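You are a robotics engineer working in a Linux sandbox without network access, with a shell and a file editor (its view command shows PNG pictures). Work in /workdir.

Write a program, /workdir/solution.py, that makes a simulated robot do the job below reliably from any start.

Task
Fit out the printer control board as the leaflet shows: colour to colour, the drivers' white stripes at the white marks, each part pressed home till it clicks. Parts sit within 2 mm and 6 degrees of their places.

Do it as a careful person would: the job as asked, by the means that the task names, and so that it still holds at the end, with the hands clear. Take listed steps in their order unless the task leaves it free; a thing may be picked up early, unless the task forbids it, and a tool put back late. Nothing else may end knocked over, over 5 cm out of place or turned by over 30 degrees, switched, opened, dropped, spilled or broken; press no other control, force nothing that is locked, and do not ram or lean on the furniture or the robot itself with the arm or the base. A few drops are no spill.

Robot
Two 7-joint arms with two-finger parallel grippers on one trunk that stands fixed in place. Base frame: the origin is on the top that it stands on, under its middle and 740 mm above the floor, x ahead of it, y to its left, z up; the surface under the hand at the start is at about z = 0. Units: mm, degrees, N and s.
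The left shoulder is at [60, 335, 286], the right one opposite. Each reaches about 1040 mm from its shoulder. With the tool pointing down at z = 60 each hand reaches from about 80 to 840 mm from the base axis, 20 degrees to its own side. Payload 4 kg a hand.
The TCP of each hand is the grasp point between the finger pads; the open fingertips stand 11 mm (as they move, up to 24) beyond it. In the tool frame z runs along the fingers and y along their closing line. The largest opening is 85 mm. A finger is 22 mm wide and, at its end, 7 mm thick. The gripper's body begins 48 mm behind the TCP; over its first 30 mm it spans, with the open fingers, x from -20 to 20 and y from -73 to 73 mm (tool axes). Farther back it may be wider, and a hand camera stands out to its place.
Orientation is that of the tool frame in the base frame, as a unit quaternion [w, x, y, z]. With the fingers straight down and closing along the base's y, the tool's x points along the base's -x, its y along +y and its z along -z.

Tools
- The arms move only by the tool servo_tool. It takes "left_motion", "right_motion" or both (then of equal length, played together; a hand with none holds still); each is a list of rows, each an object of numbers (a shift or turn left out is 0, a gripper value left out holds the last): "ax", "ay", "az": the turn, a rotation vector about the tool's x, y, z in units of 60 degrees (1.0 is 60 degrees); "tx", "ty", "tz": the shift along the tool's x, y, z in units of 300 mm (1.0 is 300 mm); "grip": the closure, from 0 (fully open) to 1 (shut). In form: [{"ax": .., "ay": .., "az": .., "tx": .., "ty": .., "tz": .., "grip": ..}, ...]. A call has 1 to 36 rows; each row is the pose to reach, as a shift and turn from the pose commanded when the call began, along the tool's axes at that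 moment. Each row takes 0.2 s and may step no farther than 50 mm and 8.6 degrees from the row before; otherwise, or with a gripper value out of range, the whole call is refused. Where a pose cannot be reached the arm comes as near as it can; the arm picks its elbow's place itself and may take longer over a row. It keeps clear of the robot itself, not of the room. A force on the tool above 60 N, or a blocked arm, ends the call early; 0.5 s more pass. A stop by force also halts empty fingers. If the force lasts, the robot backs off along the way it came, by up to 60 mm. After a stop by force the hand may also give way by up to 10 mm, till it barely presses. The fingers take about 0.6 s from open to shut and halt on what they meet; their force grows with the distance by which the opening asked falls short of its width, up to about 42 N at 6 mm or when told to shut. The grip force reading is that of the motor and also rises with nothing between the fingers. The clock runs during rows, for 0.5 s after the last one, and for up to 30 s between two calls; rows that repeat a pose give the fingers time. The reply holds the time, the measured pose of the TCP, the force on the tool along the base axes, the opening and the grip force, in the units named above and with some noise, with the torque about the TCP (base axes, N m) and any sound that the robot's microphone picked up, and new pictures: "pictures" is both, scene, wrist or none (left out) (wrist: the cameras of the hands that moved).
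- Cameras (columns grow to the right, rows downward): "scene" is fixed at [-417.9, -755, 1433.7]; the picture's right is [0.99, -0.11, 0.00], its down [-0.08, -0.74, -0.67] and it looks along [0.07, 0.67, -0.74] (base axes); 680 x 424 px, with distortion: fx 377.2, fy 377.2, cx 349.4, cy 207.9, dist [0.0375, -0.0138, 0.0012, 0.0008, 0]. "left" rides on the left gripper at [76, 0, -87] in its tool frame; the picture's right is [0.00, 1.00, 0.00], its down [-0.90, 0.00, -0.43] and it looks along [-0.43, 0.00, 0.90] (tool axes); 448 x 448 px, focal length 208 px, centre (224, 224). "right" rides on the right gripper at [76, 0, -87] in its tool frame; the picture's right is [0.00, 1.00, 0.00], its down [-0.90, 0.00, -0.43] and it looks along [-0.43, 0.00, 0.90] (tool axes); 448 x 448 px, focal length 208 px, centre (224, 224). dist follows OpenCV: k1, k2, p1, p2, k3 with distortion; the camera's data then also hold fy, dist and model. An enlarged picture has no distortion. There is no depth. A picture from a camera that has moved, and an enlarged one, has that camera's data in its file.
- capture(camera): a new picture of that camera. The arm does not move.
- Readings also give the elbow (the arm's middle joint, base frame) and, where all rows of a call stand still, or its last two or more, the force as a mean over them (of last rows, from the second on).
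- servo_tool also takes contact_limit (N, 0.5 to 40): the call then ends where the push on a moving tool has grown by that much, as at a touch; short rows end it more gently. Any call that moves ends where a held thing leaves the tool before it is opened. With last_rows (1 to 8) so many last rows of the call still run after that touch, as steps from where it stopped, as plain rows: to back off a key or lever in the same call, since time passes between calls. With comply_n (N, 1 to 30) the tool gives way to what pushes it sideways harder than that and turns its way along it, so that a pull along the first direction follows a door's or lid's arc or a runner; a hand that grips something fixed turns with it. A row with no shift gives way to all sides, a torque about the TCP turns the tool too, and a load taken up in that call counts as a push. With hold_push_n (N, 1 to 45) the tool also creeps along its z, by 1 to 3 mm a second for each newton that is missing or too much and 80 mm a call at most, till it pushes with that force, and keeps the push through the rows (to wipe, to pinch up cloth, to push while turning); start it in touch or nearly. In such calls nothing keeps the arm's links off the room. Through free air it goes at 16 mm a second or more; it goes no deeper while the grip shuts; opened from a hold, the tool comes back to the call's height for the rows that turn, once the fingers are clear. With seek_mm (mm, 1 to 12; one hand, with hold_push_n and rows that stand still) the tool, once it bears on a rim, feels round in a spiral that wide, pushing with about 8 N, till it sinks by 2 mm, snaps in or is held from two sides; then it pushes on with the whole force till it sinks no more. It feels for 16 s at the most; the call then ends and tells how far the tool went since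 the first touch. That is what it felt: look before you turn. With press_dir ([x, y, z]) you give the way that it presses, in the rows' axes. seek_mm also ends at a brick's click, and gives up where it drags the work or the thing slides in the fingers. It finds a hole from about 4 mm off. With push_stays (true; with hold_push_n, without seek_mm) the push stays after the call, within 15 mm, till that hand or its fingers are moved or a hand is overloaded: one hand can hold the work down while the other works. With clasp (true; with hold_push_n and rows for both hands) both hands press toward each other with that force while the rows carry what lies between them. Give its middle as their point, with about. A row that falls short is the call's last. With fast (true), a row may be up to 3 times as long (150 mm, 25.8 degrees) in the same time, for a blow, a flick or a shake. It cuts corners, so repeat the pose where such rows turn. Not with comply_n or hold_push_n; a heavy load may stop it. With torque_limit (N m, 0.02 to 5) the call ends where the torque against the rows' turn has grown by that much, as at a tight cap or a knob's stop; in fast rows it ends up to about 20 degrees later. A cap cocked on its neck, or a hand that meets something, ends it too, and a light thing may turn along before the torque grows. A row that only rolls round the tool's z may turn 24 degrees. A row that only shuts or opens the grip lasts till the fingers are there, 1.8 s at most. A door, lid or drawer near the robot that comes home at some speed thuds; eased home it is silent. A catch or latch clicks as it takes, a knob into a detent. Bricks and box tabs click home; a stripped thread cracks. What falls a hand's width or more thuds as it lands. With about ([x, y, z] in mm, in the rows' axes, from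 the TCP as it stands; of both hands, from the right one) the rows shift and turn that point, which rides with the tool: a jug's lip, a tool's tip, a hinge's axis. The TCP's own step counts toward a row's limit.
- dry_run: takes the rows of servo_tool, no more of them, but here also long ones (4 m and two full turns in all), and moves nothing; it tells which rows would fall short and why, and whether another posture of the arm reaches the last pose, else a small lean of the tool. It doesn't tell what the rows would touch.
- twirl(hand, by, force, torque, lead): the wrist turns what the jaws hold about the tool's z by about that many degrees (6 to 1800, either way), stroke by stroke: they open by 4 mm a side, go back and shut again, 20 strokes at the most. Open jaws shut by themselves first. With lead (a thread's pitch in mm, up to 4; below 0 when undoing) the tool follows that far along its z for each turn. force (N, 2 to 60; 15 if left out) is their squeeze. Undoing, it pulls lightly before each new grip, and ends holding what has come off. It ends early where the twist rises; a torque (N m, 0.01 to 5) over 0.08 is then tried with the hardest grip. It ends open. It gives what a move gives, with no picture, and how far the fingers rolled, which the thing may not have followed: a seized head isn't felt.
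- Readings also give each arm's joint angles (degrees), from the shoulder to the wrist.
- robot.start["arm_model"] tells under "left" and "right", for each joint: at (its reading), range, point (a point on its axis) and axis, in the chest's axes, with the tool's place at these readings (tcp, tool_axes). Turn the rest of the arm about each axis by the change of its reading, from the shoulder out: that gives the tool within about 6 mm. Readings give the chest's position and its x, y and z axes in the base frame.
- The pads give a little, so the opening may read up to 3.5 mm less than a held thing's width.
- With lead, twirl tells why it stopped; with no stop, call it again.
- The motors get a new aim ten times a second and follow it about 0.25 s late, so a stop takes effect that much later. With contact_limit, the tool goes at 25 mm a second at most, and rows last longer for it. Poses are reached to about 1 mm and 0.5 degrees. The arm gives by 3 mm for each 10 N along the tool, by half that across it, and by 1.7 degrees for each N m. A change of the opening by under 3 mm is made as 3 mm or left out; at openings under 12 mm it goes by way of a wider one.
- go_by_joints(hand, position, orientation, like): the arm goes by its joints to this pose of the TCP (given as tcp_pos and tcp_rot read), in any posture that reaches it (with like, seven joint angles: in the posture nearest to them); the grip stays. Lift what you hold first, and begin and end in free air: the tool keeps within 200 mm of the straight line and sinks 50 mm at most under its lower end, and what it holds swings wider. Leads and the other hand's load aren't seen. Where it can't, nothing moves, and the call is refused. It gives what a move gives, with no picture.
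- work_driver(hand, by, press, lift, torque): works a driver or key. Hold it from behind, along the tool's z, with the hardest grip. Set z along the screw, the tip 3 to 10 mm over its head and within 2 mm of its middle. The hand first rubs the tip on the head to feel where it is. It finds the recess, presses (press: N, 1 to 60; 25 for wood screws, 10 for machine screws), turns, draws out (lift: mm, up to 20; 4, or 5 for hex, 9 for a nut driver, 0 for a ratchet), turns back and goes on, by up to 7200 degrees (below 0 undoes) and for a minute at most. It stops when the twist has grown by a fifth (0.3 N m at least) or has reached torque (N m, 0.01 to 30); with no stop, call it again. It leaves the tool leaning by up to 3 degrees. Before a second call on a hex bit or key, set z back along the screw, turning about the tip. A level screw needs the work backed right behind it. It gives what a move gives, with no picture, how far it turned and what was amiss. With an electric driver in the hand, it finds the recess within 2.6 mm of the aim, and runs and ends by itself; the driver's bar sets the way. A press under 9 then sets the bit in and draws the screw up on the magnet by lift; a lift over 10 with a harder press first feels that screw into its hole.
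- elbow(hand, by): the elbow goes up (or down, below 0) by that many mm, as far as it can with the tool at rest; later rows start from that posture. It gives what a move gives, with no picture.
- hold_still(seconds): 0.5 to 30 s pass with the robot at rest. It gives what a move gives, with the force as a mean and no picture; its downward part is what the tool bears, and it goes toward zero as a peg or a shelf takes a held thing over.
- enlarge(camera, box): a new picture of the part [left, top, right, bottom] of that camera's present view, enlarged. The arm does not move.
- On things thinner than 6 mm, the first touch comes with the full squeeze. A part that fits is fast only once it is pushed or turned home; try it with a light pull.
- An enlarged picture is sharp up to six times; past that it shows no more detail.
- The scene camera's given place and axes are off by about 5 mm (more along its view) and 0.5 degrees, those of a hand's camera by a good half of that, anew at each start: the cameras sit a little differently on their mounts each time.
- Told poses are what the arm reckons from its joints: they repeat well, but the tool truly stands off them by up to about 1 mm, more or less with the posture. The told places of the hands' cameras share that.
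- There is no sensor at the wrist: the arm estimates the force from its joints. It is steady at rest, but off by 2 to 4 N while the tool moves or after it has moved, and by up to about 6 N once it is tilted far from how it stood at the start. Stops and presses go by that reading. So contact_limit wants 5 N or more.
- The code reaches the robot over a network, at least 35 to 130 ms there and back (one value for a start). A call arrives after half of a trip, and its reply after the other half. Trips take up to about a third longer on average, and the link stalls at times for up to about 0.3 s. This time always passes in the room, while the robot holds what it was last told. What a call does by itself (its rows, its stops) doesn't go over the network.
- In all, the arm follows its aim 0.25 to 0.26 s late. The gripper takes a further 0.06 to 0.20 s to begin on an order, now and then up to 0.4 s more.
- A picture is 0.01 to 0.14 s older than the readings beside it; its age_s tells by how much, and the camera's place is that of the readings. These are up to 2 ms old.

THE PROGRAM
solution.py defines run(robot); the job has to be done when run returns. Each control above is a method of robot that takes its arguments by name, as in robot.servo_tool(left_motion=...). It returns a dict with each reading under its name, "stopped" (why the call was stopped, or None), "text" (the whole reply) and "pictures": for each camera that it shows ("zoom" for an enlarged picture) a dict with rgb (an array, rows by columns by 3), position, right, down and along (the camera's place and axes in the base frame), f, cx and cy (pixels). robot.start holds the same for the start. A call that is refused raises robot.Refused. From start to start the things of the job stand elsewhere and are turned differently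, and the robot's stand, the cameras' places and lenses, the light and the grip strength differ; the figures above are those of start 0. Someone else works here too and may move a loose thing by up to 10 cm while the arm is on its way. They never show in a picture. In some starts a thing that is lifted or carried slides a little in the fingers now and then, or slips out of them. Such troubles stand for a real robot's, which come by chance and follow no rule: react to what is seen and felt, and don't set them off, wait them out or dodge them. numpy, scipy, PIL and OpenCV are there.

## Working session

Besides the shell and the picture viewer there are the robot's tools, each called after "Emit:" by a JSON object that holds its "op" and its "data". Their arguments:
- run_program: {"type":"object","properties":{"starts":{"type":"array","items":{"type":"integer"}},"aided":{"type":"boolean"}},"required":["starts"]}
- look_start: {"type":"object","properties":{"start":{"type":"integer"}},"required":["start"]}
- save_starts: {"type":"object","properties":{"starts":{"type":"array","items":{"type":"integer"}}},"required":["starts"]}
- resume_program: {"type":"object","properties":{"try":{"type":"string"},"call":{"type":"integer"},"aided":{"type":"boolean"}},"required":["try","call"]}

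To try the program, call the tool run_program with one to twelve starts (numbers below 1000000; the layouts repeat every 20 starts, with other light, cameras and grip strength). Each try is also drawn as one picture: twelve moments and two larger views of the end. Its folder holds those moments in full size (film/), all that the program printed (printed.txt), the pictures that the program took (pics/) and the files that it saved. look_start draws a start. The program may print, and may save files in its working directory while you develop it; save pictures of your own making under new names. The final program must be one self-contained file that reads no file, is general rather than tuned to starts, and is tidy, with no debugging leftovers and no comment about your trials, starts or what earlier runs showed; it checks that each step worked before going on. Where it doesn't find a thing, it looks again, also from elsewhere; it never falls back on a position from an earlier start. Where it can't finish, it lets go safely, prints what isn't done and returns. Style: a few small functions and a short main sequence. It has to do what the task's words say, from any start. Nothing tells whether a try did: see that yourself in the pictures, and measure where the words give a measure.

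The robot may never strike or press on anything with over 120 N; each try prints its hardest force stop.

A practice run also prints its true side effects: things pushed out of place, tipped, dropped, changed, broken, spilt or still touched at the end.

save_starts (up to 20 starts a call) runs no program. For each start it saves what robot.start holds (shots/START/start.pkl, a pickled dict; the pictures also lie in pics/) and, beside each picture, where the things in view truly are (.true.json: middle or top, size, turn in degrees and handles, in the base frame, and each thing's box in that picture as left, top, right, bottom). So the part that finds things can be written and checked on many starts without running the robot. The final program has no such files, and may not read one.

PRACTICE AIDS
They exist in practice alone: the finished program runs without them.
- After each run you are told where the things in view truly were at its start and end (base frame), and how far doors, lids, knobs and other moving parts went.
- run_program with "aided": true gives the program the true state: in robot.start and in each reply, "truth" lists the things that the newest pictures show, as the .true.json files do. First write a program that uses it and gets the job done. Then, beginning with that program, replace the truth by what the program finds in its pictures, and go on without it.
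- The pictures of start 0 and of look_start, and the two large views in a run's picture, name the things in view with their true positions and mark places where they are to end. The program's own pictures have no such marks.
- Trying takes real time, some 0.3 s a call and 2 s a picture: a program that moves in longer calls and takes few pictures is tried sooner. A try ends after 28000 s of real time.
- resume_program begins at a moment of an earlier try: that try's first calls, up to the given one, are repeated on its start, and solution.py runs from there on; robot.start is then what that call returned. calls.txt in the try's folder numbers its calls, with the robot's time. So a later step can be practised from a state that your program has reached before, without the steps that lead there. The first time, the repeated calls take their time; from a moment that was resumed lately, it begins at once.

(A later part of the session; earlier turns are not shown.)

```bash
cd /workdir && ls && wc -l src/*.py && cat src/h_work.py
```

```text
build.sh
dev
pics
runs
shots
solution.py
src
start0
   53 src/a_geom.py
  210 src/b_shapes.py
  213 src/c_vision.py
  169 src/d_find.py
  281 src/e_arm.py
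  169 src/f_grasp.py
  302 src/g_bench.py
  333 src/h_work.py
 1730 total


# ---------------------------------------------------------------- handling the parts

FIRM_PUSH, HARD_PUSH = 28, 53  # N: with the part in the fingers; with the fingertips on top of it


def look_down(bench, arm, point, yaw, radius, opening):
    """An enlarged picture of a point from close above it, with the hand turned to this yaw if it can be."""
    T = arm.over(tool_pose(point, yaw))
    bench.make_room(arm)
    if arm.awkwardness(T) < np.inf and clearance(hand_boxes(opening), T, bench.bodies())[0] > 8 and arm.reaches(T):
        bench.go(arm, T, opening)
    else:
        bench.go_look(arm, point, 175, (-15, 0, 15))
    return arm.zoom(point, radius)


def locate(bench, part, T, view, span):
    """The part's pose in this view, near T and at that height, and how well its edges match."""
    view = bench.blocked(view, part)
    found = search(part.shape, T, view, span, np.arange(-2, 3) * 35 / part.radius)
    found = shifted(found, view.on_plane(view.project(apply(found, part.middle)), apply(T, part.middle)[2]) - apply(found, part.middle))
    found = fit(part.shape, found, [view], (2, 2, 0.05, 0.05, 0.05, 4))
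    return found, edge_match(part.shape, found, [view])


def wrong_way_round(bench, part, T, view):
    """Does the picture show the part turned by half a turn, where that matters?"""
    return len(part.turns) == 1 and bench.likeness(part, T @ pose(turn=(0, 0, 180)), view) > bench.likeness(part, T, view) + 0.04


def confirm(bench, grasp):
    """Look at the part once more with the hand that is to take it, and set the grasp by that picture."""
    arm, part = grasp.arm, grasp.part
    view = look_down(bench, arm, part.centre(), yaw_of(part.T @ grasp.G), part.radius + 22, grasp.opening)
    T, match = locate(bench, part, part.T, view, 8)
    if match < 0.35 or bench.likeness(part, T, view) < 0.42:
        part.lose(part.centre())
        raise Setback(f"the {part.name} is not where it was")
    if wrong_way_round(bench, part, T, view):
        part.T = T @ pose(turn=(0, 0, 180))
        raise Setback(f"the {part.name} lies the other way round")
    part.T = T
    track_trays(bench, view)
    grasp = Grasp(arm, part, grasp.facing, T, grasp.goal, grasp.final, bench.bodies(part))
    if grasp.cost == np.inf:
        raise Setback(f"the fingers have no room at the {part.name}")
    return grasp


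def lower(arm, T, beyond=0):
    """Go down to T, or so far beyond it, till something is touched; gives the height left over T."""
    for limit in (6, 9):
        if (arm.aim - T)[2, 3] > 9:
            arm.move(shifted(T, 7 * UP), step=5, contact_limit=limit + 3)
        if (arm.aim - T)[2, 3] < 9:
            arm.move(shifted(T, -beyond * UP), step=1.5, settle=1, contact_limit=limit)
        if (arm.tool - T)[2, 3] < 1.5 or limit == 9:
            return (arm.tool - T)[2, 3]
        arm.move(shifted(arm.aim, 3 * UP))


def rise(arm):
    arm.move(shifted(arm.aim, 12 * UP), step=6)
    arm.move(arm.over(arm.aim), step=20)


def pick(bench, grasp):
    """Take the part and lift it clear."""
    arm, part, T = grasp.arm, grasp.part, grasp.start @ grasp.G
    bench.go(arm, arm.over(T), grasp.opening)
    if abs(arm.width - grasp.opening) > 1.5:
        arm.grip(grasp.opening)
    height = lower(arm, T, 2 * grasp.touch)
    if height < 1.5:
        if grasp.touch or arm.reply["stopped"]:
            arm.move(shifted(arm.aim, ((T - arm.aim)[2, 3] + max(height + 1.2, 0.3)) * UP), settle=1)
        arm.grip(0)
        if -4 < arm.width - grasp.width < 1.5:
            arm.grasp, arm.held = grasp, inv(shifted(T, (arm.tool - T)[2, 3] * UP)) @ grasp.start
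            part.T = None
            return rise(arm)
        arm.grip(grasp.opening)
    rise(arm)
    raise Setback(f"the fingers missed the {part.name}")


def release(arm):
    """Ease off the push, open the fingers a little and rise."""
    grasp, arm.grasp = arm.grasp, None
    arm.move(shifted(arm.tool, -0.8 * UP), step=2, settle=1)
    arm.grip(grasp.width + 5)
    rise(arm)


def set_down(bench, arm, T):
    """Lay the held part down at this pose and let go."""
    part, tool = arm.grasp.part, T @ arm.grasp.G
    bench.go(arm, arm.over(tool))
    lower(arm, tool, 3)
    arm.check_hold()
    part.T, part.last_seen = T, apply(T, part.middle)
    release(arm)


def track_held(arm, view):
    """Measure the part in the fingers; it is taken to have slid only where the picture clearly says so."""
    part = arm.grasp.part
    ray, across = unit(apply(arm.tool @ arm.held, part.middle) - view.T[:3, 3]), arm.tool[:3, 1]
    axes = np.linalg.qr(np.c_[across, ray, np.cross(across, ray)])[0]

    def best(slides):
        """Of the slides (out of the fingers, round the pads, unlikeliness) the one that matches best, refined."""
        poses = [(arm.tool @ pose((0, 0, out), (0, turn, 0)) @ arm.held, price) for out, turn, price in slides]
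        poses.sort(key=lambda tried: tried[1] - edge_match(part.shape, tried[0], [view]))
        poses = [(fit(part.shape, T, [view], (0.5, 0.3, 1, 2, 0.7, 0.7), axes=axes, reaches=(3, 2, 2)), price) for T, price in poses[:3]]
        return max(((edge_match(part.shape, T, [view]) - price, inv(arm.tool) @ T) for T, price in poses), key=lambda found: found[0])

    match, held = max(best([(0, 0, 0)]), best([(out, 0, 0.1) for out in np.arange(-3, 9.1, 0.33)]), key=lambda found: found[0])
    if match > 0.2 and (held - arm.held)[2, 3] > 1.6:
        held = best([(out, turn, (out - 3) ** 2 / 50 + turn ** 2 / 300) for out in range(1, 8) for turn in range(-8, 9)])[1]
    if match > 0.2:
        arm.held = held


def take_aim(bench, arm, span):
    """Measure the held part and the board in one picture; True if the board is about where it was."""
    part = arm.grasp.part
    arm.check_hold()
    view = arm.zoom((apply(arm.tool @ arm.held, part.middle) + apply(bench.board @ part.seat, part.middle)) / 2, max(48, 1.2 * part.radius))
    track_held(arm, view)
    return track_board(bench, view, span)


def push(bench, arm, rest, limit, depth):
    """Press straight down, yielding sideways, till the part clicks, the force is reached or the tool has sunk so deep."""
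    floor = arm.tool[2, 3] - depth
    for _ in range(40):
        force = arm.force - rest
        if bench.clicked() or force[2] > limit or arm.tool[2, 3] < floor:
            return
        arm.send([shifted(arm.aim, (*np.clip(0.2 * force[:2], -1, 1), -np.clip((limit - force[2]) / 4, 1, 2.5)))] * 2)
        if arm.reply["stopped"]:
            return


def hover(bench, arm, seat):
    """Bring the held part over its seat (given in the board's frame), wherever the board now stands."""
    for _ in range(4):
        if arm.awkwardness(bench.board @ seat @ inv(arm.held)) == np.inf:
            break
        bench.go(arm, arm.over(bench.board @ seat @ inv(arm.held)))
        if not take_aim(bench, arm, 8):
            look_for_board(bench, arm, [bench.board[:3, 3]] * 3)
        elif gap(arm.tool, arm.over(bench.board @ seat @ inv(arm.held)))[0] < 12:
            return
    raise Setback(f"the {arm.grasp.part.name} cannot be brought to its place")


def insert(bench, arm, seat):
    """Set the held part into its seat and push it in."""
    grasp, part = arm.grasp, arm.grasp.part

    def at(height):
        return shifted(bench.board @ seat, height * UP) @ inv(arm.held)

    hover(bench, arm, seat)
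    for tries, (x, y) in enumerate(((0, 0), (0, 0), (0.9, 0), (-0.9, 0), (0, 0.9), (0, -0.9))):
        if clearance(hand_sweep(grasp.width, grasp.width + 4), at(grasp.spare + 1.5), bench.bodies(part))[0] < 0:
            raise Setback(f"the fingers have no room at the place of the {part.name}")
        if lower(arm, at(part.travel + 4)) > 1.5:
            arm.move(shifted(arm.aim, 4 * UP))
        if not take_aim(bench, arm, 2.5):
            hover(bench, arm, seat)
            lower(arm, at(part.travel + 4))
        offset = np.r_[unit(arm.tool[:2, 1]) @ [[y, -x], [x, y]], 0]
        arm.move(shifted(at(part.travel + 2), offset), settle=1, contact_limit=10)
        rest = arm.force
        arm.move(shifted(at(-1.5), offset), step=1.5, contact_limit=7)
        push(bench, arm, rest, 11 + 3 * tries, part.travel + 3)
        arm.check_hold()
        height = (arm.tool - at(0))[2, 3]
        if height < part.travel + (0 if part.travel else 3):
            push(bench, arm, rest, FIRM_PUSH, max(height, 0) + 1)
            height = (arm.tool - at(0))[2, 3]
        if bench.clicked() or height < (part.travel - 1.5 if part.travel else 3):
            part.inserted, part.proud = True, max(0, height)
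            return release(arm)
        if height > part.travel + 1.2:
            ray = arm.held[:3, 3] - arm.mount[:3, 3]
            arm.held = shifted(arm.held, ray * (part.travel - height) / (arm.tool[2, :3] @ ray))
        arm.move(at(part.travel + 4), step=4)
    rise(arm)
    raise Setback(f"the {part.name} does not go in")


def check_seat(bench, arm, part, yaw):
    """Look whether the part stands in its place, the right way round; if not, it counts as loose again."""
    part.proud *= not bench.clicked()
    view = look_down(bench, arm, apply(bench.board @ part.seat, part.middle), yaw, part.radius + 30, 0)
    if not track_board(bench, view, 4):
        look_for_board(bench, arm, [bench.board[:3, 3]] * 3)
        raise Setback("the control board has moved")
    seat = bench.part_pose(part)
    T, match = (seat, 1) if bench.clicked() else locate(bench, part, seat, view, 3)
    distance, angle = gap(T, seat)
    if match < 0.3:
        part.lose(seat[:3, 3])
    elif wrong_way_round(bench, part, T, view):
        part.inserted, part.T = False, T @ pose(turn=(0, 0, 180))
    elif distance > 2.5 + 0.4 * part.proud or angle > 6:
        part.inserted, part.T = False, T
    if not part.inserted:
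        raise Setback(f"the {part.name} is not in its place")


def press_home(bench, arm, part):
    """Press on the part with the shut fingertips till it clicks."""
    def on_top(yaw):
        return bench.board @ part.seat @ tool_pose((0, 0, part.top + tip_length(0)), yaw)

    yaw = min(range(0, 360, 90), key=lambda yaw: arm.awkwardness(on_top(yaw)) + gap(on_top(yaw), arm.tool)[1] / 200
              + 5 * (clearance(hand_boxes(0), on_top(yaw), bench.bodies(part))[0] < 1.5))
    check_seat(bench, arm, part, yaw_of(on_top(yaw)))
    bench.go(arm, arm.over(on_top(yaw)), 0)
    rest = arm.force
    if lower(arm, shifted(on_top(yaw), (part.proud + 3) * UP), part.proud + 5) < 1.5:
        push(bench, arm, rest, HARD_PUSH, part.proud + 5)
    part.proud = np.clip((arm.tool - on_top(yaw))[2, 3], 0, part.travel + 2)
    arm.move(shifted(on_top(yaw), 15 * UP), step=6)
    rise(arm)


def carry(bench, grasp):
    """Take the part and bring it to the grasp's goal; where that fails, lay it back."""
    arm, part, seat = grasp.arm, grasp.part, inv(bench.board) @ grasp.goal
    part.failed_grasps.append(grasp)
    bench.make_room(arm)
    if not (arm.reaches(grasp.start @ grasp.G) and arm.reaches(grasp.goal @ grasp.G)):
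        raise Setback(f"the {arm.side} arm does not reach the {part.name}")
    part.failed_grasps.pop()
    grasp = confirm(bench, grasp)
    part.failed_grasps.append(grasp)
    try:
        pick(bench, grasp)
        insert(bench, arm, seat) if grasp.final else set_down(bench, arm, grasp.goal)
        part.failed_grasps.pop()
    finally:
        let_go(bench, arm)


def let_go(bench, arm):
    """Whatever the hand still holds goes back to where it was taken."""
    for _ in range(3):
        with contextlib.suppress(Setback, bench.robot.Refused):
            if arm.grasp:
                arm.check_hold()
                set_down(bench, arm, arm.grasp.start)
    if arm.grasp:
        lower(arm, shifted(arm.aim, -arm.aim[2, 3] * UP))
        arm.grasp.part.lose(arm.tool[:3, 3])
        release(arm)


def drag_clear(bench, part):
    """Where the fingers have no room round a part, draw it under the shut fingertips to where it lies freer."""
    for arm, T, way in drags(bench, part):
        if arm.reaches(T):
            bench.go(arm, arm.over(T), 0)
            if lower(arm, T, 3) < 3:
                arm.move(shifted(arm.aim, way), step=3, hold_push_n=5, press_dir=(-T[2, :3]).tolist())
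            part.lose(part.centre() + way)
            return rise(arm)
    raise Setback(f"there is no way to take the {part.name}")


def advance(bench, part):
    """Take the part one step further, from wherever it now is."""
    arm = next((arm for arm in bench.arms if not arm.parked), bench.arms[0])
    if not part.inserted:
        if part.T is None:
            find_part(bench, part)
        grasp = plan(bench, part)
        part.stuck += not grasp
        if grasp:
            carry(bench, grasp)
        elif part.stuck % 2:
            part.lose(part.centre())
        else:
            drag_clear(bench, part)
    elif bench.clicked():
        check_seat(bench, arm, part, yaw_of(arm.tool))
        part.done = True
    else:
        press_home(bench, arm, part)
        part.presses += 1
        if not bench.clicked() and part.presses % 2 == 0:
            part.inserted, part.T = False, shifted(bench.board @ part.seat, part.proud * UP)


def fit_part(bench, part):
    for _ in range(20):
        with contextlib.suppress(Setback, bench.robot.Refused):
            advance(bench, part)
        if part.done:
            return
    raise Setback(f"the {part.name} could not be fitted")


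def persist(bench, tries, step, *arguments):
    """Run a step, again after each setback."""
    for left in reversed(range(tries)):
        try:
            return step(bench, *arguments)
        except Setback:
            if not left:
                raise


def run(robot):
    bench = Bench(robot)
    try:
        survey(bench)
        for part in bench.parts:
            fit_part(bench, part)
    except (Setback, robot.Refused) as setback:
        print(f"Stopped: {setback}. Not fitted:", ", ".join(part.name for part in bench.parts if not part.done))
    for arm in bench.arms:
        try:
            arm.park(bench.bodies())
        except (Setback, robot.Refused):
            rise(arm)
```

```bash
cd /workdir && cat src/g_bench.py
```

```text
# ---------------------------------------------------------------- what stands on the bench

TABLE = (np.array([[(-1500, -1500, -40), (1500, 1500, 0.0)]]), np.eye(4))
SURROUNDS = 190  # how far round a place one look searches


class Bench:
    """The arms and all that is known of the things around them."""

    def __init__(self, robot):
        self.robot = robot
        self.board, self.trays, self.scenery, self.looked = None, [], [], []
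        self.arms = [Arm(robot, side, self.scenery) for side in ("left", "right")]
        self.parts = leaflet_parts()

    def part_pose(self, part):
        for arm in self.arms:
            if arm.grasp and arm.grasp.part is part:
                return arm.tool @ arm.held
        return shifted(self.board @ part.seat, part.proud * UP) if part.inserted else part.T

    def missing(self):
        return [part for part in self.parts if self.part_pose(part) is None]

    def clicked(self):
        """Is one part more fast on the board than the finished ones?"""
        return sum(arm.clicks for arm in self.arms) > sum(part.done for part in self.parts)

    def seats(self, part):
        return [self.board @ part.seat @ turn for turn in part.turns]

    def bodies(self, without=None):
        things = [(part.shape.boxes, self.part_pose(part)) for part in self.parts if part is not without]
        things += [(BOARD.boxes, self.board)] + [(shape.boxes, T) for shape, T in self.trays]
        return [TABLE] + self.scenery + [(boxes, T) for boxes, T in things if T is not None]

    def make_room(self, arm):
        self.arms[arm is self.arms[0]].park(self.bodies())

    def go(self, arm, T, opening=None):
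        self.make_room(arm)
        arm.travel(T, self.bodies(arm.grasp and arm.grasp.part), None if arm.grasp else opening)

    def go_look(self, arm, target, distance, leans, unlike=(), above=10):
        """Take the camera to look at a target, from a side unlike that of the given tool poses."""
        def merit(T):
            return min([gap(T, other)[1] for other in unlike] + [110]) / 25 - arm.awkwardness(T) - gap(T, arm.tool)[1] / 300

        self.make_room(arm)
        poses = [arm.viewpoint(target, distance, yaw, lean, above) for yaw in range(0, 360, 15) for lean in leans]
        poses = (T for T in sorted(poses, key=merit, reverse=True)
                 if merit(T) > -np.inf and clearance(hand_boxes(85), T, self.bodies())[0] > 9)
        for T in itertools.islice(poses, 12):
            if arm.reaches(T):
                return self.go(arm, T, 85)
        raise Setback(f"the {arm.side} arm finds no place to look from")

    def nearer_arm(self, point):
        return min(self.arms, key=lambda arm: abs(np.linalg.norm((point - arm.shoulder)[:2]) - 380))

    def blocked(self, view, without=None):
        """The view, knowing what stands in the way of a part (or, with none, of the board)."""
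        skipped = [TABLE[0]] + [BOARD.boxes] * (without is None)
        view.blockers = [body for body in self.bodies(without) if not any(body[0] is boxes for boxes in skipped)]
        return view

    def mask(self, view, part):
        """Two layers: the part's colour, and the pixels that count since no other known thing explains them."""
        known = view.paint(BOARD, self.board, colour=part.colour)
        for other in self.parts:
            T = self.part_pose(other)
            if other is not part and T is not None and view.pixel_size(T[:3, 3]) * view.f > other.radius:
                known |= view.paint(other.shape, T, colour="any")
        counts = view.clear * (1 - cv2.dilate(known, np.ones((5, 5))))
        return np.dstack([view.mask(part.colour) * counts, counts]).astype(np.float32)

    def likeness(self, part, T, view):
        return likeness(part, T, [view], [self.mask(view, part)])


def level(T, z=0):
    """The pose set upright at the height z."""
    return pose((*T[:2, 3], z), (0, 0, yaw_of(T @ DOWN)))


def look_for_board(bench, arm, places, rough=False):
    """Find the board afresh: from where the hand is, else from high over these places."""
    for place in [None] + places:
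        if place is not None:
            bench.go_look(arm, place, 400, (0, -15), [arm.tool])
        score, B = spot_board(arm.wide())
        if score > 0.25:
            bench.board = B
            if rough or sight_board(bench, arm, 20, np.arange(-6, 6.1, 1.5), (0,))[1] > 0.45:
                return
    raise Setback("the control board is not to be seen")


def sight_board(bench, arm, span, turns, depths):
    """Measure the whole board in one picture; gives its pose in the camera's frame and how well it matched."""
    view = bench.blocked(arm.zoom(apply(bench.board, (0, 0, PCB)), 100))
    B = search(BOARD, bench.board, view, span, turns, depths=depths)
    B = fit(BOARD, B, [view], (5, 5, 5, 2, 2, 2), reaches=(4, 3, 2, 2, 2))
    match = edge_match(BOARD, B, [view])
    if match > 0.45:
        bench.board = level(B)
    return inv(view.T) @ B, match


def track_board(bench, view, span):
    """Correct the board's pose by what this view shows of it; True if it matches."""
    B = fit(BOARD, search(BOARD, bench.board, bench.blocked(view), span), [view], (2, 2, 0.7, 0.05, 0.05, 0.5), level(bench.board))
    found = edge_match(BOARD, B, [view]) > 0.3
    if found:
        bench.board = B
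    return found


def track_trays(bench, view):
    """Correct the trays' poses by what this view shows of them."""
    for i, (shape, T) in enumerate(bench.trays):
        view.blockers = [body for body in bench.blocked(view).blockers if body[0] is not shape.boxes]
        found = fit(shape, T, [view], (1.5, 1.5, 0.05, 0.02, 0.02, 0.4), reaches=(7, 5, 3, 2))
        if edge_match(shape, found, [view]) > 0.35:
            bench.trays[i] = shape, found


def hand_eye(sightings, board):
    """The camera's mount and the board's pose that agree best with the board as seen from several tool poses."""
    marks = np.array([(x, y, 20) for x in (-50, 50) for y in (-50, 50)])

    def solution(x):
        return MOUNT @ pose(x[:3], x[3:6]), board @ pose(x[6:9], x[9:])

    def misses(x):
        mount, B = solution(x)
        seen = [apply(tool @ mount @ T, marks) - apply(B, marks) for tool, T in sightings]
        return np.r_[np.ravel(seen) / 0.5, x[:3] / [3, 3, 8], x[3:6] / 0.4, x[8] / 0.1, x[9:11] / 0.1]

    mount, board = solution(least_squares(misses, np.zeros(12), loss="soft_l1").x)
    return mount, level(board)


def calibrate(bench, arm):
    """Find how the camera sits on the hand and how high the fingertips truly are; gives wide views taken on the way."""
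    sightings, views, misses = [], [], 0
    while len(sightings) < 5:
        centre, distance = apply(bench.board, (0, 0, PCB)), (320, 320, 210, 210, 170)[len(sightings)]
        bench.go_look(arm, centre, distance, (-15, 0, 15), bench.looked[-3:])
        bench.looked.append(arm.tool)
        span, turns = (8, (0,)) if sightings else (20, np.arange(-6, 6.1, 1.5))
        seen, match = sight_board(bench, arm, span, turns, np.arange(-18, 19, 4.5))
        if match > 0.45:
            sightings.append((arm.tool, seen))
            views += [(arm.tool, arm.wide())] if distance > 200 else []
        elif misses < 6:
            look_for_board(bench, arm, [centre], rough=True)
            sightings, misses = [], misses + 1
        else:
            raise Setback("the control board cannot be measured")
    arm.mount, bench.board = hand_eye(sightings, bench.board)
    sag = feel_rim(bench, arm)
    arm.sag, arm.aim, arm.tool = arm.sag + sag, shifted(arm.aim, -sag * UP), shifted(arm.tool, -sag * UP)
    arm.mount, bench.board = hand_eye([(shifted(tool, -sag * UP), T) for tool, T in sightings], bench.board)
    for tool, view in views:
        view.T = shifted(tool, -sag * UP) @ arm.mount
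    return [view for _, view in views]


def feel_rim(bench, arm):
    """Touch the rim of the middle sockets with the shut fingers: how much higher than reckoned is it met?"""
    def touch():
        return min((bench.board @ tool_pose((0, 28, RIM + tip_length(0)), yaw) for yaw in (0, 180)), key=arm.awkwardness)

    bench.go(arm, shifted(touch(), 45 * UP), 0)
    board, there = bench.board, track_board(bench, arm.zoom(apply(bench.board, (0, 0, PCB)), 70), 3)
    bench.board = board
    if not there:
        raise Setback("the control board has moved")
    arm.move(shifted(touch(), 4 * UP), step=5, contact_limit=8)
    felt = not arm.move(shifted(touch(), -6 * UP), step=1, contact_limit=6)
    sag = (arm.tool - touch())[2, 3]
    arm.move(shifted(touch(), 45 * UP))
    return sag if felt and abs(sag) < 2.5 else 0.0


def survey(bench):
    """Find the board, calibrate both hands on it, and find the leaflet and the trays."""
    first = [arm.view(arm.lens) for arm in bench.arms]
    score, bench.board = max((spot_board(view) for view in first), key=lambda found: found[0])
    if score < 0.3:
        between_hands = sum(arm.home[:3, 3] for arm in bench.arms) * [0.4, 0.4, 0]
        bench.board = None
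        look_for_board(bench, bench.nearer_arm(between_hands), [between_hands + (0, y, 0) for y in (0, 0, 150, -150)], rough=True)
    views = [view for arm in bench.arms for view in persist(bench, 4, calibrate, arm)]
    for arm, view in zip(bench.arms, first):
        view.T = view.T @ inv(MOUNT) @ arm.mount
    for _ in range(4):
        leaflet, bench.trays = spot_leaflet(first + views), tell_trays(*spot_trays(first + views, bench.board[:3, 3]))
        if leaflet and len(bench.trays) == 2:
            break
        arm = bench.nearer_arm(bench.board[:3, 3])
        bench.go_look(arm, bench.board[:3, 3], 450, (-15, 0, 15), [arm.tool])
        views.append(arm.wide())
    bench.scenery += [leaflet] if leaflet else []
    identify(bench, [persist(bench, 3, look_around, apply(T, (0, 0, 12))) for _, T in bench.trays])


def look_around(bench, centre):
    """Look at a place from two sides, and closely at all unexplained colour; gives the place and the views by side."""
    arm, stations = bench.nearer_arm(centre), []
    for _ in range(2):
        bench.go_look(arm, centre, 270, (-20,), bench.looked[-2:], above=16)
        bench.looked.append(arm.tool)
        wide = arm.wide()
        forget_moved(bench, wide, centre)
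        wide.blockers = []
        stations.append([wide] + close_ups(bench, arm, wide, centre))
    renew_trays(bench, [views[0] for views in stations], centre)
    return centre, stations


def renew_trays(bench, views, centre):
    """Take a tray to have moved where these views show it clearly better at another place near by."""
    for found, (i, (shape, old)) in itertools.product(spot_trays(views, centre)[0], enumerate(bench.trays)):
        T = min((found, found @ pose(turn=(0, 0, 180))), key=lambda T: gap(T, old)[1])
        if gap(T, old)[0] < 150 and edge_match(shape, T, views) > max(0.45, edge_match(shape, old, views) + 0.2):
            bench.trays[i] = shape, T


def forget_moved(bench, view, centre):
    for part in bench.parts:
        if part.T is not None and np.linalg.norm(part.centre() - centre) < SURROUNDS and bench.blocked(view, part).shows(
                apply(part.T, part.body)).all():
            if Glimpse(view, bench.mask(view, part), part.centre(), part.radius).overlap(part.shape, part.T)[8:13, 8:13].max() < 0.2:
                part.lose(part.centre())


def close_ups(bench, arm, wide, centre):
    zooms = []
    for part in {part.colour: part for part in bench.missing()}.values():
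        radius = max(24, 1.3 * part.radius)
        blurred = cv2.GaussianBlur(bench.mask(wide, part)[..., 0], (0, 0), radius / 6 / wide.pixel_size(centre))
        points = wide.on_plane(cv2.connectedComponentsWithStats((blurred > 0.13).astype(np.uint8))[3][1:], 14)
        for point in points[wide.shows(points) & (np.linalg.norm(points - centre, axis=1) < SURROUNDS)][:8]:
            if not any(frames(zoom, point, radius) and zoom.pixel_size(point) < radius / 70 for zoom in zooms):
                zooms.append(arm.zoom(point, radius))
    return zooms


def frames(view, point, radius):
    return view.inside(view.project(point), radius / view.pixel_size(point))


def sightings_of(bench, part, turns, centre, stations):
    """(score, pose, part, views) for each spot of the part's colour that one look shows."""
    masks = {view: bench.mask(view, part) for views in stations for view in views}
    for spot in colour_spots([[(v, masks[v][..., 0].copy()) for v in views] for views in stations], centre, SURROUNDS, part.radius):
        views = [min((v for v in views if frames(v, spot, part.radius)), key=lambda v: v.pixel_size(spot), default=views[0])
                 for views in stations]
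        yield *recognise(part, spot, views, [masks[view] for view in views], turns), part, views


def identify(bench, looks):
    """Try each missing part at each spot of its colour, first as it would rest, then at any turn; the best matches win."""
    for turns, enough in ((resting_turns, 0.6), (any_turns, 0.54)):
        found = [seen for part in bench.missing() for look in looks for seen in sightings_of(bench, part, turns(part), *look)]
        for score, T, part, views in sorted(found, key=lambda seen: -seen[0]):
            if score > enough and part.T is None and all(
                    np.linalg.norm(apply(T, part.middle) - other.centre()) > 9 for other in bench.parts if other.T is not None):
                part.T = laid_down(bench, part, T, views)


def laid_down(bench, part, T, views):
    """The pose set square on its face and on the level that carries it, where it is near to that."""
    centre, face = apply(T, part.middle), np.round(T[2, :3])
    if np.abs(face).sum() != 1 or face @ T[2, :3] < np.cos(np.radians(6)):
        return T
    T = nudged(T, np.r_[0, 0, 0, np.degrees(np.cross(T[:3, :3] @ face, UP))], centre)
    holders = [apply(B, box.mean(0)) for shape, B in bench.trays if shape is TRAYS[1] for box in shape.boxes[1:]]
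    in_holder = any(np.linalg.norm((holder - centre)[:2]) < 3 for holder in holders)
    drop = np.array([HOLDER - part.travel] if in_holder else [0, 8, PCB]) - apply(T, corners(part.shape.boxes))[:, 2].min()
    if np.abs(drop).min() > 2.5:
        return T
    return fit(part.shape, shifted(T, min(drop, key=abs) * UP), views, (2, 2, 0.02, 0.02, 0.02, 3))


def find_part(bench, part):
    """Look where the part was last, then at the trays and the board, then round about."""
    places = [] if part.last_seen is None else [part.last_seen]
    places += [apply(T, (0, 0, 12)) for T in [T for _, T in bench.trays] + [bench.board]]
    around = [places[0] + (x, y, 0) for x, y in ((0, 200), (0, -200), (-100, 0))]
    for place in places[:1] + places + around:
        try:
            identify(bench, [look_around(bench, place)])
        except Setback:
            continue
        if part.T is not None:
            return
    raise Setback(f"the {part.name} is not to be seen")
```

```bash
cd /workdir && cat src/f_grasp.py src/d_find.py
```

```text
# ---------------------------------------------------------------- choosing a grasp

# the ways in which a hand can face a part: the part's axis along which it closes, and the tool's turn in the part's frame
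AXES, FACINGS = map(np.array, zip(*[(axis, pose(turn=np.eye(3)[axis] * angle) @ tool_pose((0, 0, 0), flip + 90 * (axis == 0)))
                                    for axis, angle, flip in itertools.product((0, 1), range(0, 360, 5), (0, 180))]))


class Grasp:
    """How an arm holds a part (G: the tool in the part's frame) from a start pose to a goal: its seat, or a place to rest."""

    def __init__(self, arm, part, facing, start, goal, final, bodies):
        """Choose where the pads lie on the part, so that they hold much of it and touch nothing else."""
        self.arm, self.part, self.facing, self.start, self.goal, self.final = arm, part, facing, start, goal, final
        self.axis, R = AXES[facing], FACINGS[facing]
        self.width = np.ptp(part.body[:, self.axis])
        self.spare = max(0, part.travel - 3.5) * final  # the fingers may have to let go so much too early
        spots, worth = pad_spots(part, facing)

        def gaps(T, margin):
            return clearance(hand_sweep(self.width, self.width + 2 * margin), T @ R, bodies, spots @ T[:3, :3].T)

        options, near_goal = [], gaps(shifted(goal, self.spare * UP), 2.5)
        worth = worth + 0.15 * ((gaps(goal, 2.5) if self.spare else near_goal) > 0.4)
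        for margin, price in ((5, 0), (2, 0.15)):
            at_start = gaps(start, margin)
            total = worth - price + 0.04 * (np.minimum(at_start, 2.5) + np.minimum(near_goal, 2.5))
            total[np.minimum(at_start, near_goal) < 0.2] = -np.inf
            options.append((total.max(), np.argmax(total), margin, at_start[np.argmax(total)]))
        total, k, margin, room = max(options)
        self.G, self.opening, self.touch = shifted(R, spots[k]), self.width + 2 * margin, room < 1
        self.cost = 3 * (1.35 - total)


@functools.lru_cache(maxsize=300)
def pad_spots(part, facing):
    """Places of the TCP in the part's frame, and from 0 to 1 how well the pads hold the part from each."""
    axis, R, middle = AXES[facing], FACINGS[facing][:3, :3], part.body.mean(0)
    size = np.ptp(part.body, axis=0)
    face = np.insert(np.mgrid[-11:12:2, -11:12:2].reshape(2, -1).T / 24, axis, 0, axis=1) * size
    x, _, z = (face @ R).T
    pad_end, area = tip_length(size[axis]) - 1.5, size.prod() / size[axis]
    u, v = np.mgrid[-14:14.1:1, pad_end - z.min() - 15:pad_end - z.min():0.4].reshape(2, -1)
    held = area * (np.clip(11 - np.abs(x + u[:, None]), 0, 1) * np.clip(pad_end + 0.3 - z - v[:, None], 0, 1)).mean(1)
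    enough = held > min(8, area / 3)
    return (middle - np.c_[u, 0 * u, v] @ R.T)[enough], (np.sqrt(np.minimum(held / min(area, 120), 1)) - 0.012 * np.abs(u))[enough]


def hand_sweep(width, opening):
    """The room that the hand takes between two openings, with a margin round all but the fingers."""
    a, b = hand_boxes(width), hand_boxes(opening)
    boxes = np.stack([np.minimum(a[:, 0], b[:, 0]), np.maximum(a[:, 1], b[:, 1])], 1)
    boxes[4:] += [[-3], [3]]
    return boxes


def camera_slant(T):
    """How far from straight down the hand's camera looks at the fingertips."""
    return np.degrees(np.arccos(np.clip(-T[..., 2, :3] @ unit((0, 0, 22) - MOUNT[:3, 3]), -1, 1)))


def grasp_options(arms, part, start, goals, final, floor=0):
    """(least cost, effort, arm, facing, goal) for all ways that suit the arms, the most promising first."""
    options, tools = [], shifted(FACINGS, part.body.mean(0)) @ pose((0, 0, -20))
    for arm in arms:
        effort = arm.awkwardness(start @ tools) + 0.2 * arm.parked + np.where(np.isin(AXES, part.axes), 0.4 * (AXES != part.axes[0]), np.inf)
        for failed in part.failed_grasps:
            effort += (failed.arm is arm) * (((failed.start @ failed.G)[:3, :3] * (start @ tools)[:, :3, :3]).sum((1, 2)) > 2.8)
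        for goal in goals:
            both = effort + arm.awkwardness(goal @ tools) + final * (np.maximum(0, camera_slant(goal @ tools) - 36) / 25) ** 2
            options += [((both + floor)[k], both[k], arm, k, goal) for k in np.flatnonzero(both + floor < np.inf)]
    return sorted(options, key=lambda option: option[0])


def best_grasp(options, part, start, final, bodies, limit=np.inf):
    """The cheapest grasp that costs less than the limit, or None."""
    best = None
    for least, effort, arm, facing, goal in options:
        if least >= limit:
            break
        grasp = Grasp(arm, part, facing, start, goal, final, bodies)
        grasp.cost += effort
        if grasp.cost < limit:
            best, limit = grasp, grasp.cost
    return best


def least_costs(part, T, bodies):
    """For each facing, what a grasp costs at the least for the part's lying there."""
    usable = (lean_of(T @ FACINGS) < 63) & np.isin(AXES, part.axes)
    return np.array([Grasp(None, part, k, T, T, False, bodies).cost - 0.1 if usable[k] else np.inf for k in range(len(AXES))])


def room_at(bodies, points, floor):
    """How far each point lies from the nearest corner of what stands higher than the floor."""
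    taken = np.vstack([apply(T, corners(boxes)) for boxes, T in bodies])
    return KDTree(taken[taken[:, 2] > floor, :2]).query(points[:, :2])[0]


def free_spots(bench, part):
    """On each tray, two places that lie far from all else."""
    spots = []
    for _, T in bench.trays:
        grid = apply(T, [(x, y, 8) for x in range(-65, 66, 10) for y in range(-90, 91, 10)])
        room = room_at(bench.bodies(part), grid, 9)
        for _ in range(2):
            spots.append(grid[np.argmax(np.minimum(room, 45) - 0.05 * np.linalg.norm(grid - T[:3, 3], axis=1))])
            room[np.linalg.norm(grid - spots[-1], axis=1) < 80] = 0
    return spots


def resting_places(bench, part):
    """Poses in which the part would lie firm and free on a tray, each with its least costs."""
    bodies, spots = bench.bodies(part), free_spots(bench, part)
    for rest in part.rests:
        points = apply(rest @ pose(-part.middle), corners(part.shape.boxes))
        low = points[:, 2].min()
        if np.ptp(points[points[:, 2] < low + 0.2, :2], axis=0).min() > 2.9:
            lying = pose(-low * UP) @ rest @ pose(-part.middle)
            floor = least_costs(part, lying, [TABLE])
            for spot, yaw in itertools.product(spots, range(0, 360, 30)):
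                if clearance(part.shape.boxes, pose(spot + 3 * UP, (0, 0, yaw)) @ lying, bodies)[0] > 2.5:
                    yield pose(spot, (0, 0, yaw)) @ lying, floor


def plan(bench, part):
    """The best grasp, if any: straight to the seat, or else to a resting place from which the part is easier to fit."""
    arms, bodies, seats = bench.arms, bench.bodies(part), bench.seats(part)
    best = best_grasp(grasp_options(arms, part, part.T, seats, True), part, part.T, True, bodies)
    limit = best.cost - 1.5 if best else np.inf
    if limit < 2:
        return best
    here, legs = least_costs(part, part.T, bodies), []
    for T, floor in resting_places(bench, part):
        there, onward = grasp_options(arms, part, part.T, [T], False, np.maximum(here, floor)), grasp_options(arms, part, T, seats, True, floor)
        unsolved = 14 - 2 * T[2, 2]
        legs += [(there, onward, onward[0][0] if onward else unsolved, unsolved, T)] if there else []
    for there, onward, least, unsolved, T in sorted(legs, key=lambda leg: leg[0][0][0] + leg[2])[:40]:
        first = best_grasp(there, part, part.T, False, bodies, limit - least)
        second = first and best_grasp(onward, part, T, True, bodies, limit - first.cost)
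        if first and first.cost + (second.cost if second else unsolved) < limit:
            best, limit = first, first.cost + (second.cost if second else unsolved)
    return best


def fingertip_poses(point):
    """Tool poses, upright or leaning, that set the lowest of the shut fingertips on this point."""
    for yaw, lean in itertools.product(range(0, 360, 30), (0, -15, 15, -30, 30)):
        yield tool_pose(point, yaw, (0, lean, 0)) @ pose((11 * np.sign(lean), 0, -tip_length(0)))


def drags(bench, part):
    """(arm, tool pose on top of the part, shift) for straight, free ways to more room, the best first."""
    bodies, heights = bench.bodies(part), apply(part.T, corners(part.shape.boxes))[:, 2]
    middle, options = apply(part.T, part.body.mean(0)), []
    hands = [(arm.awkwardness(T), arm, T) for arm in bench.arms for T in fingertip_poses((*middle[:2], heights.max()))]
    for heading in range(0, 360, 15):
        ahead = apply(pose(turn=(0, 0, heading)), (1, 0, 0))
        steps = np.arange(4, 73, 4)[:, None] * ahead
        free = clearance(part.shape.boxes, shifted(part.T, UP), bodies, steps) > 0
        borne = clearance(np.zeros((1, 2, 3)), pose((*middle[:2], heights.min() - 2)), bodies, steps + 12 * ahead) < 0
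        room = np.minimum(room_at(bodies, middle + steps, heights.min() + 1), 35) * np.cumprod(free & borne)
        k = np.argmax(room)
        options += [(effort + offset / 6 + k / 30 - room[k] / 8, arm, shifted(T, offset * ahead), steps[:k + 1])
                    for effort, arm, T in hands for offset in (0, 3, 6) if room[k] and effort < np.inf]
    for _, arm, T, steps in sorted(options, key=lambda option: option[0])[:2000]:
        if arm.strain(shifted(T, steps[-1])) < 1 and clearance(hand_boxes(0), T, bodies, np.vstack([0 * UP, steps])).min() > 1:
            yield arm, T, steps[-1]


# ---------------------------------------------------------------- finding things in pictures

def spot_board(view):
    """A rough pose of the control board from the pattern of its coloured sockets, and how well that matches."""
    centre, half, step = view.T[:2, 3], 500, 2.5
    maps = {colour: np.minimum(cv2.GaussianBlur(view.from_above(view.mask(colour), centre, half, step, RIM), (0, 0), 1.5), 0.4)
            for colour in ("red", "green", "blue", "yellow", "orange")}
    best = (0, None)
    for yaw in range(0, 360, 3):
        total = 0
        for colour, x, y, _, mouth in SOCKETS[:-1]:
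            for at in {(x, y - mouth[1] / 2), (x, y + mouth[1] / 2)}:
                dx, dy, _ = np.round(apply(pose(turn=(0, 0, yaw)), (*at, 0)) / step).astype(int)
                total = total + maps[colour][40 + dx:dx - 40, 40 + dy:dy - 40] / (0.4 * 24)
        i, j = np.unravel_index(np.argmax(total), total.shape)
        if total[i, j] > best[0]:
            best = (total[i, j], pose((*(centre - half + step * np.array([i + 40, j + 40])), 0), (0, 0, yaw)))
    return best


def mosaic(views, images, centre, half, step, z):
    """The mean of the images, laid on the level z."""
    clear = [view.from_above(view.clear, centre, half, step, z) for view in views]
    total = sum(c * view.from_above(image, centre, half, step, z) for c, view, image in zip(clear, views, images))
    return total / np.maximum(sum(clear), 1)


def spot_trays(views, centre):
    """The wooden rectangles that the views show, and a measure of how well a tray's holders suit one of them."""
    half, step = 560, 2.5
    wood = mosaic(views, [view.mask("wood") for view in views], centre, half, step, 8).astype(np.float32)
    grid = np.insert(np.mgrid[-64:65, -64:65].transpose(1, 2, 0) * step, 2, 0, axis=2)
    beyond = [(np.abs(grid @ pose(turn=(0, 0, yaw))[:3, :2]) - (85, 110)).max(2) for yaw in range(0, 180, 2)]
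    scores = np.array([cv2.filter2D(wood, -1, (b < 0) / (b < 0).sum() - 0.3 * (np.abs(b - 6) < 6) / (np.abs(b - 6) < 6).sum(),
                                    borderType=cv2.BORDER_CONSTANT) for b in beyond])
    found = []
    while len(found) < 2 and scores.max() > 0.45:
        k, i, j = np.unravel_index(np.argmax(scores), scores.shape)
        scores[:, max(i - 60, 0):i + 60, max(j - 60, 0):j + 60] = 0
        T = pose((*(centre[:2] - half + step * np.array([i, j])), 0), (0, 0, 2 * k))
        found.append(fit(tray_shape([]), T, views, (5, 5, 0.1, 0.05, 0.05, 3), reaches=(4, 3, 2)))

    def holders_seen(shape, T):
        steps = np.array([(0, 0, 0), (1, 0, 0), (-1, 0, 0), (0, 1, 0), (0, -1, 0)])
        points = apply(T, shape.boxes[1:].mean(1)[:, None] + steps * (np.ptp(shape.boxes[1:], axis=1)[:, None] / 2 + 12))
        seen = sample(wood, (points[..., 1::-1] - centre[1::-1] + half) / step)
        return np.maximum(np.sort(seen[:, 1:])[:, 1] - seen[:, 0], 0).mean()

    return found, holders_seen


def tell_trays(rectangles, holders_seen):
    """Which rectangle is which tray, and which way round."""
    choices = [[max(((shape, T @ pose(turn=(0, 0, a))) for a in (0, 180)), key=lambda c: holders_seen(*c))
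                for shape, T in zip(shapes, rectangles)] for shapes in (TRAYS, TRAYS[::-1])]
    return max(choices, key=lambda trays: sum(holders_seen(*tray) for tray in trays))


def meet(eyes, rays):
    """The point nearest to the rays from these eyes."""
    across = np.eye(3) - rays[..., None] * rays[..., None, :]
    return np.linalg.solve(across.sum(-3) + 1e-9 * np.eye(3), (across @ eyes[..., None]).sum(-3))[..., 0]


def spot_leaflet(views):
    """The slanted leaflet as a body, from the print that several views show of it; None if it is not seen."""
    sift, marks, points = cv2.SIFT_create(contrastThreshold=0.02), [], [np.zeros((0, 3))]
    for view in views:
        keys, looks = sift.detectAndCompute(cv2.cvtColor(view.rgb, cv2.COLOR_RGB2GRAY), view.clear.astype(np.uint8))
        if len(keys) > 1:
            marks.append((view.T[:3, 3], view.ray(cv2.KeyPoint_convert(keys)), looks))
    for (a, rays_a, looks_a), (b, rays_b, looks_b) in itertools.combinations(marks, 2):
        pairs = np.array([(rays_a[m.queryIdx], rays_b[m.trainIdx]) for m in cv2.BFMatcher(crossCheck=True).match(looks_a, looks_b)])
        normal, p = np.cross(pairs[:, 0], pairs[:, 1]), meet(np.array([a, b]), pairs)
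        points.append(p[(np.abs(unit(normal) @ (b - a)) < 2) & (np.linalg.norm(normal, axis=1) > 0.15) & (np.abs(p[:, 2] - 150) < 120)])
    points, best = np.vstack(points), []
    for yaw in range(360 if len(points) else 0):
        T = pose(turn=(0, 0, yaw)) @ pose(turn=(54, 0, 0))
        local = points @ T[:3, :3]
        near = np.abs(local[:, 2] - local[:, 2, None]) < 4
        if near.sum(1).max() > len(best):
            best, slant = local[near[np.argmax(near.sum(1))]], T
    if len(best) < 15:
        return None
    (low, _, _), (_, _, face), (high, _, _) = np.percentile(best, [5, 50, 95], axis=0)
    foot = -face / np.tan(np.radians(54))
    return np.array([[(min(low, high - 420), foot, face - 30), (max(high, low + 420), foot + 335, face + 4)]]), slant


class Glimpse:
    """The small piece of a view in which a part may lie; the mask holds its colour, and which pixels count."""

    def __init__(self, view, mask, point, radius):
        self.view, self.scale = view, 16 * view.pixel_size(point) / radius
        self.origin = view.project(point) - 32 / self.scale
        uv = np.mgrid[:64, :64][::-1].transpose(1, 2, 0) / self.scale + self.origin
        self.colour, self.counts = cv2.split(sample(cv2.GaussianBlur(mask, (0, 0), 0.35 / self.scale), uv, cv2.BORDER_CONSTANT))

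    def overlap(self, shape, T):
        """How well the shape's colour covers that of the picture, for each shift (none at 10, 10)."""
        body = self.view.paint(shape, T, self.origin + 9.67 / self.scale, 3 * self.scale, (132, 132))
        body = cv2.resize(body.astype(np.float32), (44, 44), interpolation=cv2.INTER_AREA)
        both, around, painted = (cv2.matchTemplate(image, pattern, cv2.TM_CCORR) for image, pattern in (
            (self.colour, body), (self.colour ** 2, cv2.dilate(np.ceil(body), np.ones((9, 9)))), (self.counts, body ** 2)))
        return both / (np.maximum(painted, 0.3 * (body ** 2).sum()) + around - both + 1)


def silhouettes(part, point, views, masks, turns):
    """(overlap, pose) for each turn of a part, shifted to where it covers its colour best; the best first."""
    glimpses = [Glimpse(view, mask, point, part.radius) for view, mask in zip(views, masks)]
    eyes, tried = np.array([view.T[:3, 3] for view in views]), []
    for R in turns:
        T = pose(point) @ R @ pose(-part.middle)
        peaks = [cv2.minMaxLoc(g.overlap(part.shape, T))[1::2] for g in glimpses]
        rays = np.array([g.view.ray(g.origin + (np.array(at) + 22) / g.scale) for g, (_, at) in zip(glimpses, peaks)])
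        tried.append((np.mean([value for value, _ in peaks]), shifted(T, meet(eyes, rays) - point)))
    return sorted(tried, key=lambda t: -t[0] - 0.03 * (t[1][2, 2] > 0.95))


def recognise(part, point, views, masks, turns):
    """A score from 0 to 1 and the best pose of a part near this point among the given turns."""
    tried = silhouettes(part, point, views, masks, turns)
    for _ in range(2):
        if np.linalg.norm(apply(tried[0][1], part.middle) - point) > 10:
            point = apply(tried[0][1], part.middle)
            tried = max(tried, silhouettes(part, point, views, masks, turns), key=lambda poses: poses[0][0])
    best, starts = (0, None), []
    for value, T in tried:
        if value < max(0.35, tried[0][0] - 0.12) or len(starts) == 8:
            break
        if all(gap(T @ turn, other)[1] > 25 for other in starts for turn in part.turns):
            starts.append(T)
            T = fit(part.shape, T, views, (3, 3, 3, 6, 6, 12), reaches=(7, 5, 3, 2, 2))
            best = max(best, (likeness(part, T, views, masks) + 0.02 * (T[2, 2] > 0.95), T), key=lambda b: b[0])
    return best


def likeness(part, T, views, masks):
    """From 0 to 1, how well colour and edges agree with the part at this pose."""
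    cover = [Glimpse(view, mask, apply(T, part.middle), part.radius).overlap(part.shape, T)[10, 10] for view, mask in zip(views, masks)]
    return (np.mean(cover) + edge_match(part.shape, T, views) + edges_explained(part.shape, T, views)) / 3


def resting_turns(part):
    return [pose(turn=(0, 0, yaw)) @ rest for rest in part.rests for yaw in np.arange(0, 360, min(12, 250 / part.radius))]


def any_turns(part):
    turns = [pose(turn=turn) for turn in Rotation.random(2000 // len(part.turns), random_state=0).as_rotvec(degrees=True)]
    return resting_turns(part) + [R for R in turns if len(part.rests) > 1 or R[2, 2] > 0.5]


def colour_spots(stations, centre, half, size):
    """Places where each station (a list of views with their masks) sees a blob, the strongest first."""
    step, levels = 2.0, (6, 14, 22, 30, 38)

    def seen(station, z):
        layer = np.max([view.from_above(mask, centre, half, step, z) for view, mask in station], axis=0)
        return cv2.GaussianBlur(layer, (0, 0), size / 3 / step)

    blobs = np.array([np.sqrt(np.prod([seen(station, z) for station in stations], axis=0)) for z in levels])
    spots, (x, y) = [], np.mgrid[-half:half:step, -half:half:step]
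    while len(spots) < 6 and blobs.max() > 0.12:
        k, i, j = np.unravel_index(np.argmax(blobs), blobs.shape)
        spots.append(np.array([centre[0] + x[i, j], centre[1] + y[i, j], levels[k]]))
        blobs[:, np.hypot(x - x[i, j], y - y[i, j]) < 1.4 * size] = 0
    return spots
```

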